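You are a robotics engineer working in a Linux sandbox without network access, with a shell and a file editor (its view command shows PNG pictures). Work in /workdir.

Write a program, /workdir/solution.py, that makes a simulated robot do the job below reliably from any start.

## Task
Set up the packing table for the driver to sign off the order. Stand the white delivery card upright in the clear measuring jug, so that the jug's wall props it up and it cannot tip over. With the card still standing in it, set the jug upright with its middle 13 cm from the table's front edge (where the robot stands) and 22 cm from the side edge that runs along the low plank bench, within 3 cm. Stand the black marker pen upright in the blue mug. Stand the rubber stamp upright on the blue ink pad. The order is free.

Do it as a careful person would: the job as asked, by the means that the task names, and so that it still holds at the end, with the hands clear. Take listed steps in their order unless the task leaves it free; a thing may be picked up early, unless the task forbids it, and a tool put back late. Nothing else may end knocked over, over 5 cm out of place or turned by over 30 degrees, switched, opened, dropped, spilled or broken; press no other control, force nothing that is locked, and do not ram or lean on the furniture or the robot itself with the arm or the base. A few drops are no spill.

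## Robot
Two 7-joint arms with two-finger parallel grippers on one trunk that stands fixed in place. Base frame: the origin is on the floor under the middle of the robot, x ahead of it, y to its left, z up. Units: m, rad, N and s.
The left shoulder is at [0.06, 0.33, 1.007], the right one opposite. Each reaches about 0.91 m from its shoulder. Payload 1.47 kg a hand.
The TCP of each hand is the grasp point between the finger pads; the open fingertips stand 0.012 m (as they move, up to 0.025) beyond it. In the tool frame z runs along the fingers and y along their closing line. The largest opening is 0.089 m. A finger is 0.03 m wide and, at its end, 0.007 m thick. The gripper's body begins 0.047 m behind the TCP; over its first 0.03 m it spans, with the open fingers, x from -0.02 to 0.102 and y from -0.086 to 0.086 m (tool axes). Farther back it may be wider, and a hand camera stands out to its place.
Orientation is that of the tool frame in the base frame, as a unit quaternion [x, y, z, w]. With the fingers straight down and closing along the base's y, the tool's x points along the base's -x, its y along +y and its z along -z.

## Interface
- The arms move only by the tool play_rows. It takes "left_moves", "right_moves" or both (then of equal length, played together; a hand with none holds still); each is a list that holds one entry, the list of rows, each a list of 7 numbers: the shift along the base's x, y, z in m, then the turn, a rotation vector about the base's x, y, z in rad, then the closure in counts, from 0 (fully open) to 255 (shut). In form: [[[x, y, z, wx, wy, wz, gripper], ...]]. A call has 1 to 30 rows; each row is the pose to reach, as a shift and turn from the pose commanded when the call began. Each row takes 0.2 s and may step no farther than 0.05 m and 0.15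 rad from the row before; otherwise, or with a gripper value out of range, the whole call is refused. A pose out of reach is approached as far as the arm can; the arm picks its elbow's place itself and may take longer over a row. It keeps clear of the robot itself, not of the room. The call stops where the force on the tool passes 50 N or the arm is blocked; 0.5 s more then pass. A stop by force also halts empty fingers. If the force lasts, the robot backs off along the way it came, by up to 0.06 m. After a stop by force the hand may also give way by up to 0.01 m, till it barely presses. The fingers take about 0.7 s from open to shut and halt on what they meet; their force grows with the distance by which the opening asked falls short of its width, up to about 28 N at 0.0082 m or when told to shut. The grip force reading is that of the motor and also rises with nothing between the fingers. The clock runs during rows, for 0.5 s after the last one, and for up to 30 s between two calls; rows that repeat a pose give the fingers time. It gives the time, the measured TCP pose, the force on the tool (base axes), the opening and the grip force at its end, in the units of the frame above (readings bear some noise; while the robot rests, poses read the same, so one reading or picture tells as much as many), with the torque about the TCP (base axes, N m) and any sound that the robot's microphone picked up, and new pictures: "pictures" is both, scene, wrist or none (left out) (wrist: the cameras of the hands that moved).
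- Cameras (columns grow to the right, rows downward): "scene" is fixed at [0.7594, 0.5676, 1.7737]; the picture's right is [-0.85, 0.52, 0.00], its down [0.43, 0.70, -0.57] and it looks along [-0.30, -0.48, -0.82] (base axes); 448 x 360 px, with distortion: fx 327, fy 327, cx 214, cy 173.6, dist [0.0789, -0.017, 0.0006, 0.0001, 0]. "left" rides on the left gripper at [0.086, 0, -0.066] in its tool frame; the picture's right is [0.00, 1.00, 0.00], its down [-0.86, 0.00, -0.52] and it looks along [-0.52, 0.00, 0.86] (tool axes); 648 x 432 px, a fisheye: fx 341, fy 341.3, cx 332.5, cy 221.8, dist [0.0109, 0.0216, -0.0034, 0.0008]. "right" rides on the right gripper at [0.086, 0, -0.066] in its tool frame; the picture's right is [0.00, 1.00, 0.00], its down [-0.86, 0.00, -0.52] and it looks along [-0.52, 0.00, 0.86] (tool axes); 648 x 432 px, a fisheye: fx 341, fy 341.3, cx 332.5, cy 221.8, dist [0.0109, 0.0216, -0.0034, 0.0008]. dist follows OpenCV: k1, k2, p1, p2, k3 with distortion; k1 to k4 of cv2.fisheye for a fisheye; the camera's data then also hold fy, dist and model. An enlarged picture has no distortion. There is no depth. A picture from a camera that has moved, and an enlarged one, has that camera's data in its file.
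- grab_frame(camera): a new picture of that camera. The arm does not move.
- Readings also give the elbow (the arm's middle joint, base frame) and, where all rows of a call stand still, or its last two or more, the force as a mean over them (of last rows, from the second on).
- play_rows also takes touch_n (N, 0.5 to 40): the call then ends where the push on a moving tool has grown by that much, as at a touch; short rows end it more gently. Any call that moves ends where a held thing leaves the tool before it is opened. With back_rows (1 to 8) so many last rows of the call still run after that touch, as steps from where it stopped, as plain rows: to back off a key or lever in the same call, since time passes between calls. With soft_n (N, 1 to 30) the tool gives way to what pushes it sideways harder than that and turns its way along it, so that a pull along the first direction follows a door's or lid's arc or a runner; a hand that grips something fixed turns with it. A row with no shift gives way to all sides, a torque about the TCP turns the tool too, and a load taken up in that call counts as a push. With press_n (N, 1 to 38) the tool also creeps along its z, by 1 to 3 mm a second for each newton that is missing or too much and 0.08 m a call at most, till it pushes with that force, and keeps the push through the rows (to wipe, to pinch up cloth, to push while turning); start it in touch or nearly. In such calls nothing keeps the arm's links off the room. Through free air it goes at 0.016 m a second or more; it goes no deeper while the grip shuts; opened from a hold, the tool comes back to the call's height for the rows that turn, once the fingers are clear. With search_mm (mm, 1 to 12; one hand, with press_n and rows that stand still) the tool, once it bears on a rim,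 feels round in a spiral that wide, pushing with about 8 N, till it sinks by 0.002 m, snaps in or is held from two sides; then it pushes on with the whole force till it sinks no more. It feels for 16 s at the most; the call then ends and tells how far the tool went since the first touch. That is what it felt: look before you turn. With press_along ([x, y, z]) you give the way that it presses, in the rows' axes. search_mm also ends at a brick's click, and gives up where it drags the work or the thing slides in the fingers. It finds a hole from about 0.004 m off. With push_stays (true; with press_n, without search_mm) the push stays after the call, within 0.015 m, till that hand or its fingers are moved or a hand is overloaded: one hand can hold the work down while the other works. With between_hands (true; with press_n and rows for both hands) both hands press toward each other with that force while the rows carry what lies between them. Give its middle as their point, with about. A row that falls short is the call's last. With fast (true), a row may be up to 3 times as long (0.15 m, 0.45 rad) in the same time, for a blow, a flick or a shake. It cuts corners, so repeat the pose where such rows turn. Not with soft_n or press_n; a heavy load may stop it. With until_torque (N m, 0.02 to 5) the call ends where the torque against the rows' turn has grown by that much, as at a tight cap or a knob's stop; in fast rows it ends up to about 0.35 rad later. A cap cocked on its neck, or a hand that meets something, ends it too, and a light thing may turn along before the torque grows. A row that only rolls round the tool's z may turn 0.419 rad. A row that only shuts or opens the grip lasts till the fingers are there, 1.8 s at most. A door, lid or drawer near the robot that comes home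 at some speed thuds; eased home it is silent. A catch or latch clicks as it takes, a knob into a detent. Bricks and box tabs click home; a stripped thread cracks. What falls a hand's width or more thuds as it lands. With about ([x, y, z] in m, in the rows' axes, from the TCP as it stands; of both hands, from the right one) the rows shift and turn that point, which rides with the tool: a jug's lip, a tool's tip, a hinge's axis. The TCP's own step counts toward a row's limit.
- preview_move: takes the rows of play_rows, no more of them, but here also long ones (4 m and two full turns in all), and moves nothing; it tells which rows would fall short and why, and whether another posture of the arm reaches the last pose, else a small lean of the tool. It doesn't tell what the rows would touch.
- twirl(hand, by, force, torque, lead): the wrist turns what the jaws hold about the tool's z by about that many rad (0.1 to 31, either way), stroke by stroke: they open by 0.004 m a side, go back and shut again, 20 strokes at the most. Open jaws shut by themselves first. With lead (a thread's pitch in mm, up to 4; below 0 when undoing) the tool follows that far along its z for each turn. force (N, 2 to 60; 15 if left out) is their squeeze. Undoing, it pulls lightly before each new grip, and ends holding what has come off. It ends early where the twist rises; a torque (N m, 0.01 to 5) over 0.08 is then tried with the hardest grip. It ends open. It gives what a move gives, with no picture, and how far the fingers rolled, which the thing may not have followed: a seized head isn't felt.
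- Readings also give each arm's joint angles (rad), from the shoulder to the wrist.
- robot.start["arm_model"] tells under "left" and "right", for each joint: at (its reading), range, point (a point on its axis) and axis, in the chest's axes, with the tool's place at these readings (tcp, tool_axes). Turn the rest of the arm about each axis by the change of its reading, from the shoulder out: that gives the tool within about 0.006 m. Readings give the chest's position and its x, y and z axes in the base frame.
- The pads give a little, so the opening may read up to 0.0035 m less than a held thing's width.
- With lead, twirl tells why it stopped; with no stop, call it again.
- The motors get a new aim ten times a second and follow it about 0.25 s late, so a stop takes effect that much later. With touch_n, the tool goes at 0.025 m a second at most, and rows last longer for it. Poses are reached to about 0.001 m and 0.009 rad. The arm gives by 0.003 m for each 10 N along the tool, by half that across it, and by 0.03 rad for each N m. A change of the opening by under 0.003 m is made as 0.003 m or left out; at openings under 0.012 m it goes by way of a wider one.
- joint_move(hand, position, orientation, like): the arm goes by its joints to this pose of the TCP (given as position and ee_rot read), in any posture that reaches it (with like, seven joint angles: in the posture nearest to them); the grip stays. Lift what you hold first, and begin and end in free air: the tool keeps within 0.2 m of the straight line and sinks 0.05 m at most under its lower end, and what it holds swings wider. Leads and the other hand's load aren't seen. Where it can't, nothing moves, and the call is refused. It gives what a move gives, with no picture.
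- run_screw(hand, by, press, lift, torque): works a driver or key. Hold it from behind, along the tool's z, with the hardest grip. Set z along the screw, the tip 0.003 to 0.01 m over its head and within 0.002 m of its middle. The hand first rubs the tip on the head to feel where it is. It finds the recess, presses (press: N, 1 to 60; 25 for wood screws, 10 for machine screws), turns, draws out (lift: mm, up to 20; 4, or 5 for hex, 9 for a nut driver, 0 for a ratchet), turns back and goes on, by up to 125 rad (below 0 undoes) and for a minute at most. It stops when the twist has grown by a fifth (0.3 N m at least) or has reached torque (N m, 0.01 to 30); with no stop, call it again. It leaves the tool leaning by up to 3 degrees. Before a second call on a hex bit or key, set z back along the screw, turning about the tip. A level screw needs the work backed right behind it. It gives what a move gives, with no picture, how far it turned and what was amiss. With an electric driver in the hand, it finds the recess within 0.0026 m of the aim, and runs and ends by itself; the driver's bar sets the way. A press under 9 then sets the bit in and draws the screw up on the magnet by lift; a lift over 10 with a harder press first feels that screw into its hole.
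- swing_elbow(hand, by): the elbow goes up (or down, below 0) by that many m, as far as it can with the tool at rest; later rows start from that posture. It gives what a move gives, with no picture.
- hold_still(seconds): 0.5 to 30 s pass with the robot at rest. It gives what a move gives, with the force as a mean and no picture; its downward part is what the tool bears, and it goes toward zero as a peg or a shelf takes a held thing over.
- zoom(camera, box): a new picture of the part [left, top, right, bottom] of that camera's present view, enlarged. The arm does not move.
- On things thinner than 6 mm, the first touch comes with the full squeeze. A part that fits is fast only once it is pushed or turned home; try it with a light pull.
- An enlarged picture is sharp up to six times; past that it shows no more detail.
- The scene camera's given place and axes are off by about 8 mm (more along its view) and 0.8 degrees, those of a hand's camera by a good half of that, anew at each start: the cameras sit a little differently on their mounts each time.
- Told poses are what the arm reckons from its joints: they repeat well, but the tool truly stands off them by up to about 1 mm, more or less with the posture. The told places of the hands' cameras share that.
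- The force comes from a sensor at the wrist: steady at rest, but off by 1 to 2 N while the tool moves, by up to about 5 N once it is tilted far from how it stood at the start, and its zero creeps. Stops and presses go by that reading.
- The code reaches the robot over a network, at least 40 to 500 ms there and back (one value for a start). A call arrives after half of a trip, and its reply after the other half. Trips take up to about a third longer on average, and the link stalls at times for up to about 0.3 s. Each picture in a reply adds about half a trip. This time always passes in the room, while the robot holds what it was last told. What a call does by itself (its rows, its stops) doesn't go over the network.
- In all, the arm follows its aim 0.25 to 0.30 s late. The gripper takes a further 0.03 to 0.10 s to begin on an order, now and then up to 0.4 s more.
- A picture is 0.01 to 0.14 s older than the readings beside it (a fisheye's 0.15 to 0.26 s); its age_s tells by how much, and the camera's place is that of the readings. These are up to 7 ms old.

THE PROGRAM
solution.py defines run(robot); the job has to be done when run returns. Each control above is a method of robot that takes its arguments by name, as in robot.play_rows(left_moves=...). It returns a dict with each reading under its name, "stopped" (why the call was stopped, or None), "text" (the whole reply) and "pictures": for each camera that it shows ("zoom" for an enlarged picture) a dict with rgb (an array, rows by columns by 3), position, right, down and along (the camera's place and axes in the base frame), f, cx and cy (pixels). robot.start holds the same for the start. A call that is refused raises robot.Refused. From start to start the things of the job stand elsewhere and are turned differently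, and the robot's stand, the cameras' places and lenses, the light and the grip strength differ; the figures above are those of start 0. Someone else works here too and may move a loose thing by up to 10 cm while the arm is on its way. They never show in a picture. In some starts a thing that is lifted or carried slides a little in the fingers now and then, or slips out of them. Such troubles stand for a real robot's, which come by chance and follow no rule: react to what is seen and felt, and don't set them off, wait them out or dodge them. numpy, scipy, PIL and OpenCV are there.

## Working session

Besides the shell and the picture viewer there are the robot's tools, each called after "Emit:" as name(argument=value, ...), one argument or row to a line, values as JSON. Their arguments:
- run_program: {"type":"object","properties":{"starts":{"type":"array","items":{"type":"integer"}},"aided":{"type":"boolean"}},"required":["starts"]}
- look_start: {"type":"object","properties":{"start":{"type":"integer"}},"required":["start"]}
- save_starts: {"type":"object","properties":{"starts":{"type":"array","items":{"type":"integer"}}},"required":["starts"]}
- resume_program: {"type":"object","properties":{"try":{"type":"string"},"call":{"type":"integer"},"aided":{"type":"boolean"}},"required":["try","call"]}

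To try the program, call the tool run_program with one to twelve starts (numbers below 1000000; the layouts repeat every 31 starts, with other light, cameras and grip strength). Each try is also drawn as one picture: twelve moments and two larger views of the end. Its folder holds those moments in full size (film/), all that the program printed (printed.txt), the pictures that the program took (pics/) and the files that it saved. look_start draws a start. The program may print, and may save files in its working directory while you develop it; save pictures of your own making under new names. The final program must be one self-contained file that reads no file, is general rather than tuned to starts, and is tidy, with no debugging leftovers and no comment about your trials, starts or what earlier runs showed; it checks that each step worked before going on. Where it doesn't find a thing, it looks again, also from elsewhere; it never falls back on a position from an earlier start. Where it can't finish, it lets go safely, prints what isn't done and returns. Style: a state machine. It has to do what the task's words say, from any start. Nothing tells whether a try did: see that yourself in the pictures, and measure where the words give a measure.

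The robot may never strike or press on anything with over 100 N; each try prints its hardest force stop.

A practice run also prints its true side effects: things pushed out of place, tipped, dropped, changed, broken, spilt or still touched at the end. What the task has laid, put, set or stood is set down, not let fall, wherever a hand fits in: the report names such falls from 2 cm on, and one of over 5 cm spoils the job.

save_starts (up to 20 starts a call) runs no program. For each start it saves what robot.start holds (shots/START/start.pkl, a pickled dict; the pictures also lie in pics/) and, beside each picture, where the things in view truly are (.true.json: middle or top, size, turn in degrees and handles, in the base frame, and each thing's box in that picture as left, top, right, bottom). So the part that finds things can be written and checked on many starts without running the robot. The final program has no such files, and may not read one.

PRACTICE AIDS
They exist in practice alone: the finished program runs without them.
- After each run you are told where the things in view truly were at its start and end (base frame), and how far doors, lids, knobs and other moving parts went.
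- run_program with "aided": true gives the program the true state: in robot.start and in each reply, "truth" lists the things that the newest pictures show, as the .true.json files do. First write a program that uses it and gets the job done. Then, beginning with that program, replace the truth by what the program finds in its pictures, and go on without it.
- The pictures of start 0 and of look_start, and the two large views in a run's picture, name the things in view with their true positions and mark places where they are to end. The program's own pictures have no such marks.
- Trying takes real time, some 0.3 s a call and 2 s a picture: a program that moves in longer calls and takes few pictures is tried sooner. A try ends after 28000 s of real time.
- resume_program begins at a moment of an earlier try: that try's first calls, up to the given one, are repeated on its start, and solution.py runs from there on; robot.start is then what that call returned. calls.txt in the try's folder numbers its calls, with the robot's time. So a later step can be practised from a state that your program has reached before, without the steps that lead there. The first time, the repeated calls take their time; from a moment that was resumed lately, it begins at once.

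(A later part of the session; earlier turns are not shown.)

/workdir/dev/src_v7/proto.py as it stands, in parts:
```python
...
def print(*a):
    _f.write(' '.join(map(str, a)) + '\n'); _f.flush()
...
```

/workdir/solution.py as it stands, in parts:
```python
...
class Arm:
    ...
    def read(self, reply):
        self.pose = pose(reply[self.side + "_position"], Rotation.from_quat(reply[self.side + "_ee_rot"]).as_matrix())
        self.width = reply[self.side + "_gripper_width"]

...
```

View /workdir/view/a.png

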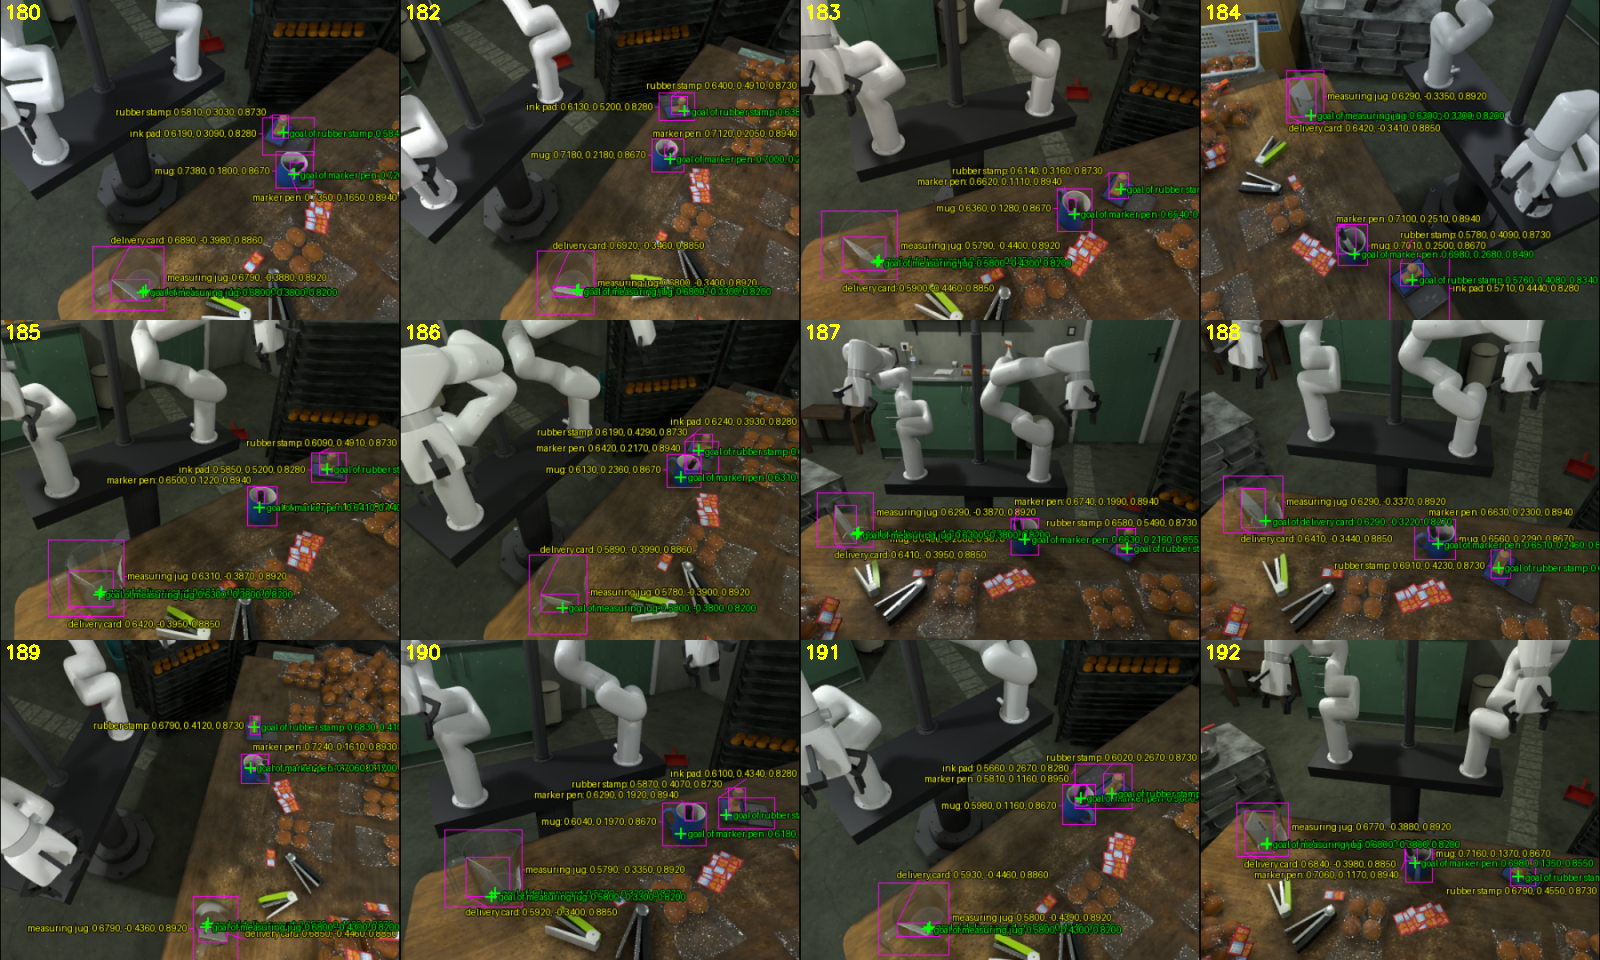

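```bash
cd /workdir && cmp solution.py dev/final_v7.py && echo "identical to tested version" && python3 -c "import ast;ast.parse(open('solution.py').read());print('parses')" && wc -l solution.py && (grep -nE "\bopen\(|truth|pickle|imread|imwrite|np\.load|np\.save" solution.py || echo "no file access or truth use")
```

```text
identical to tested version
parses
1437 solution.py
no file access or truth use
```

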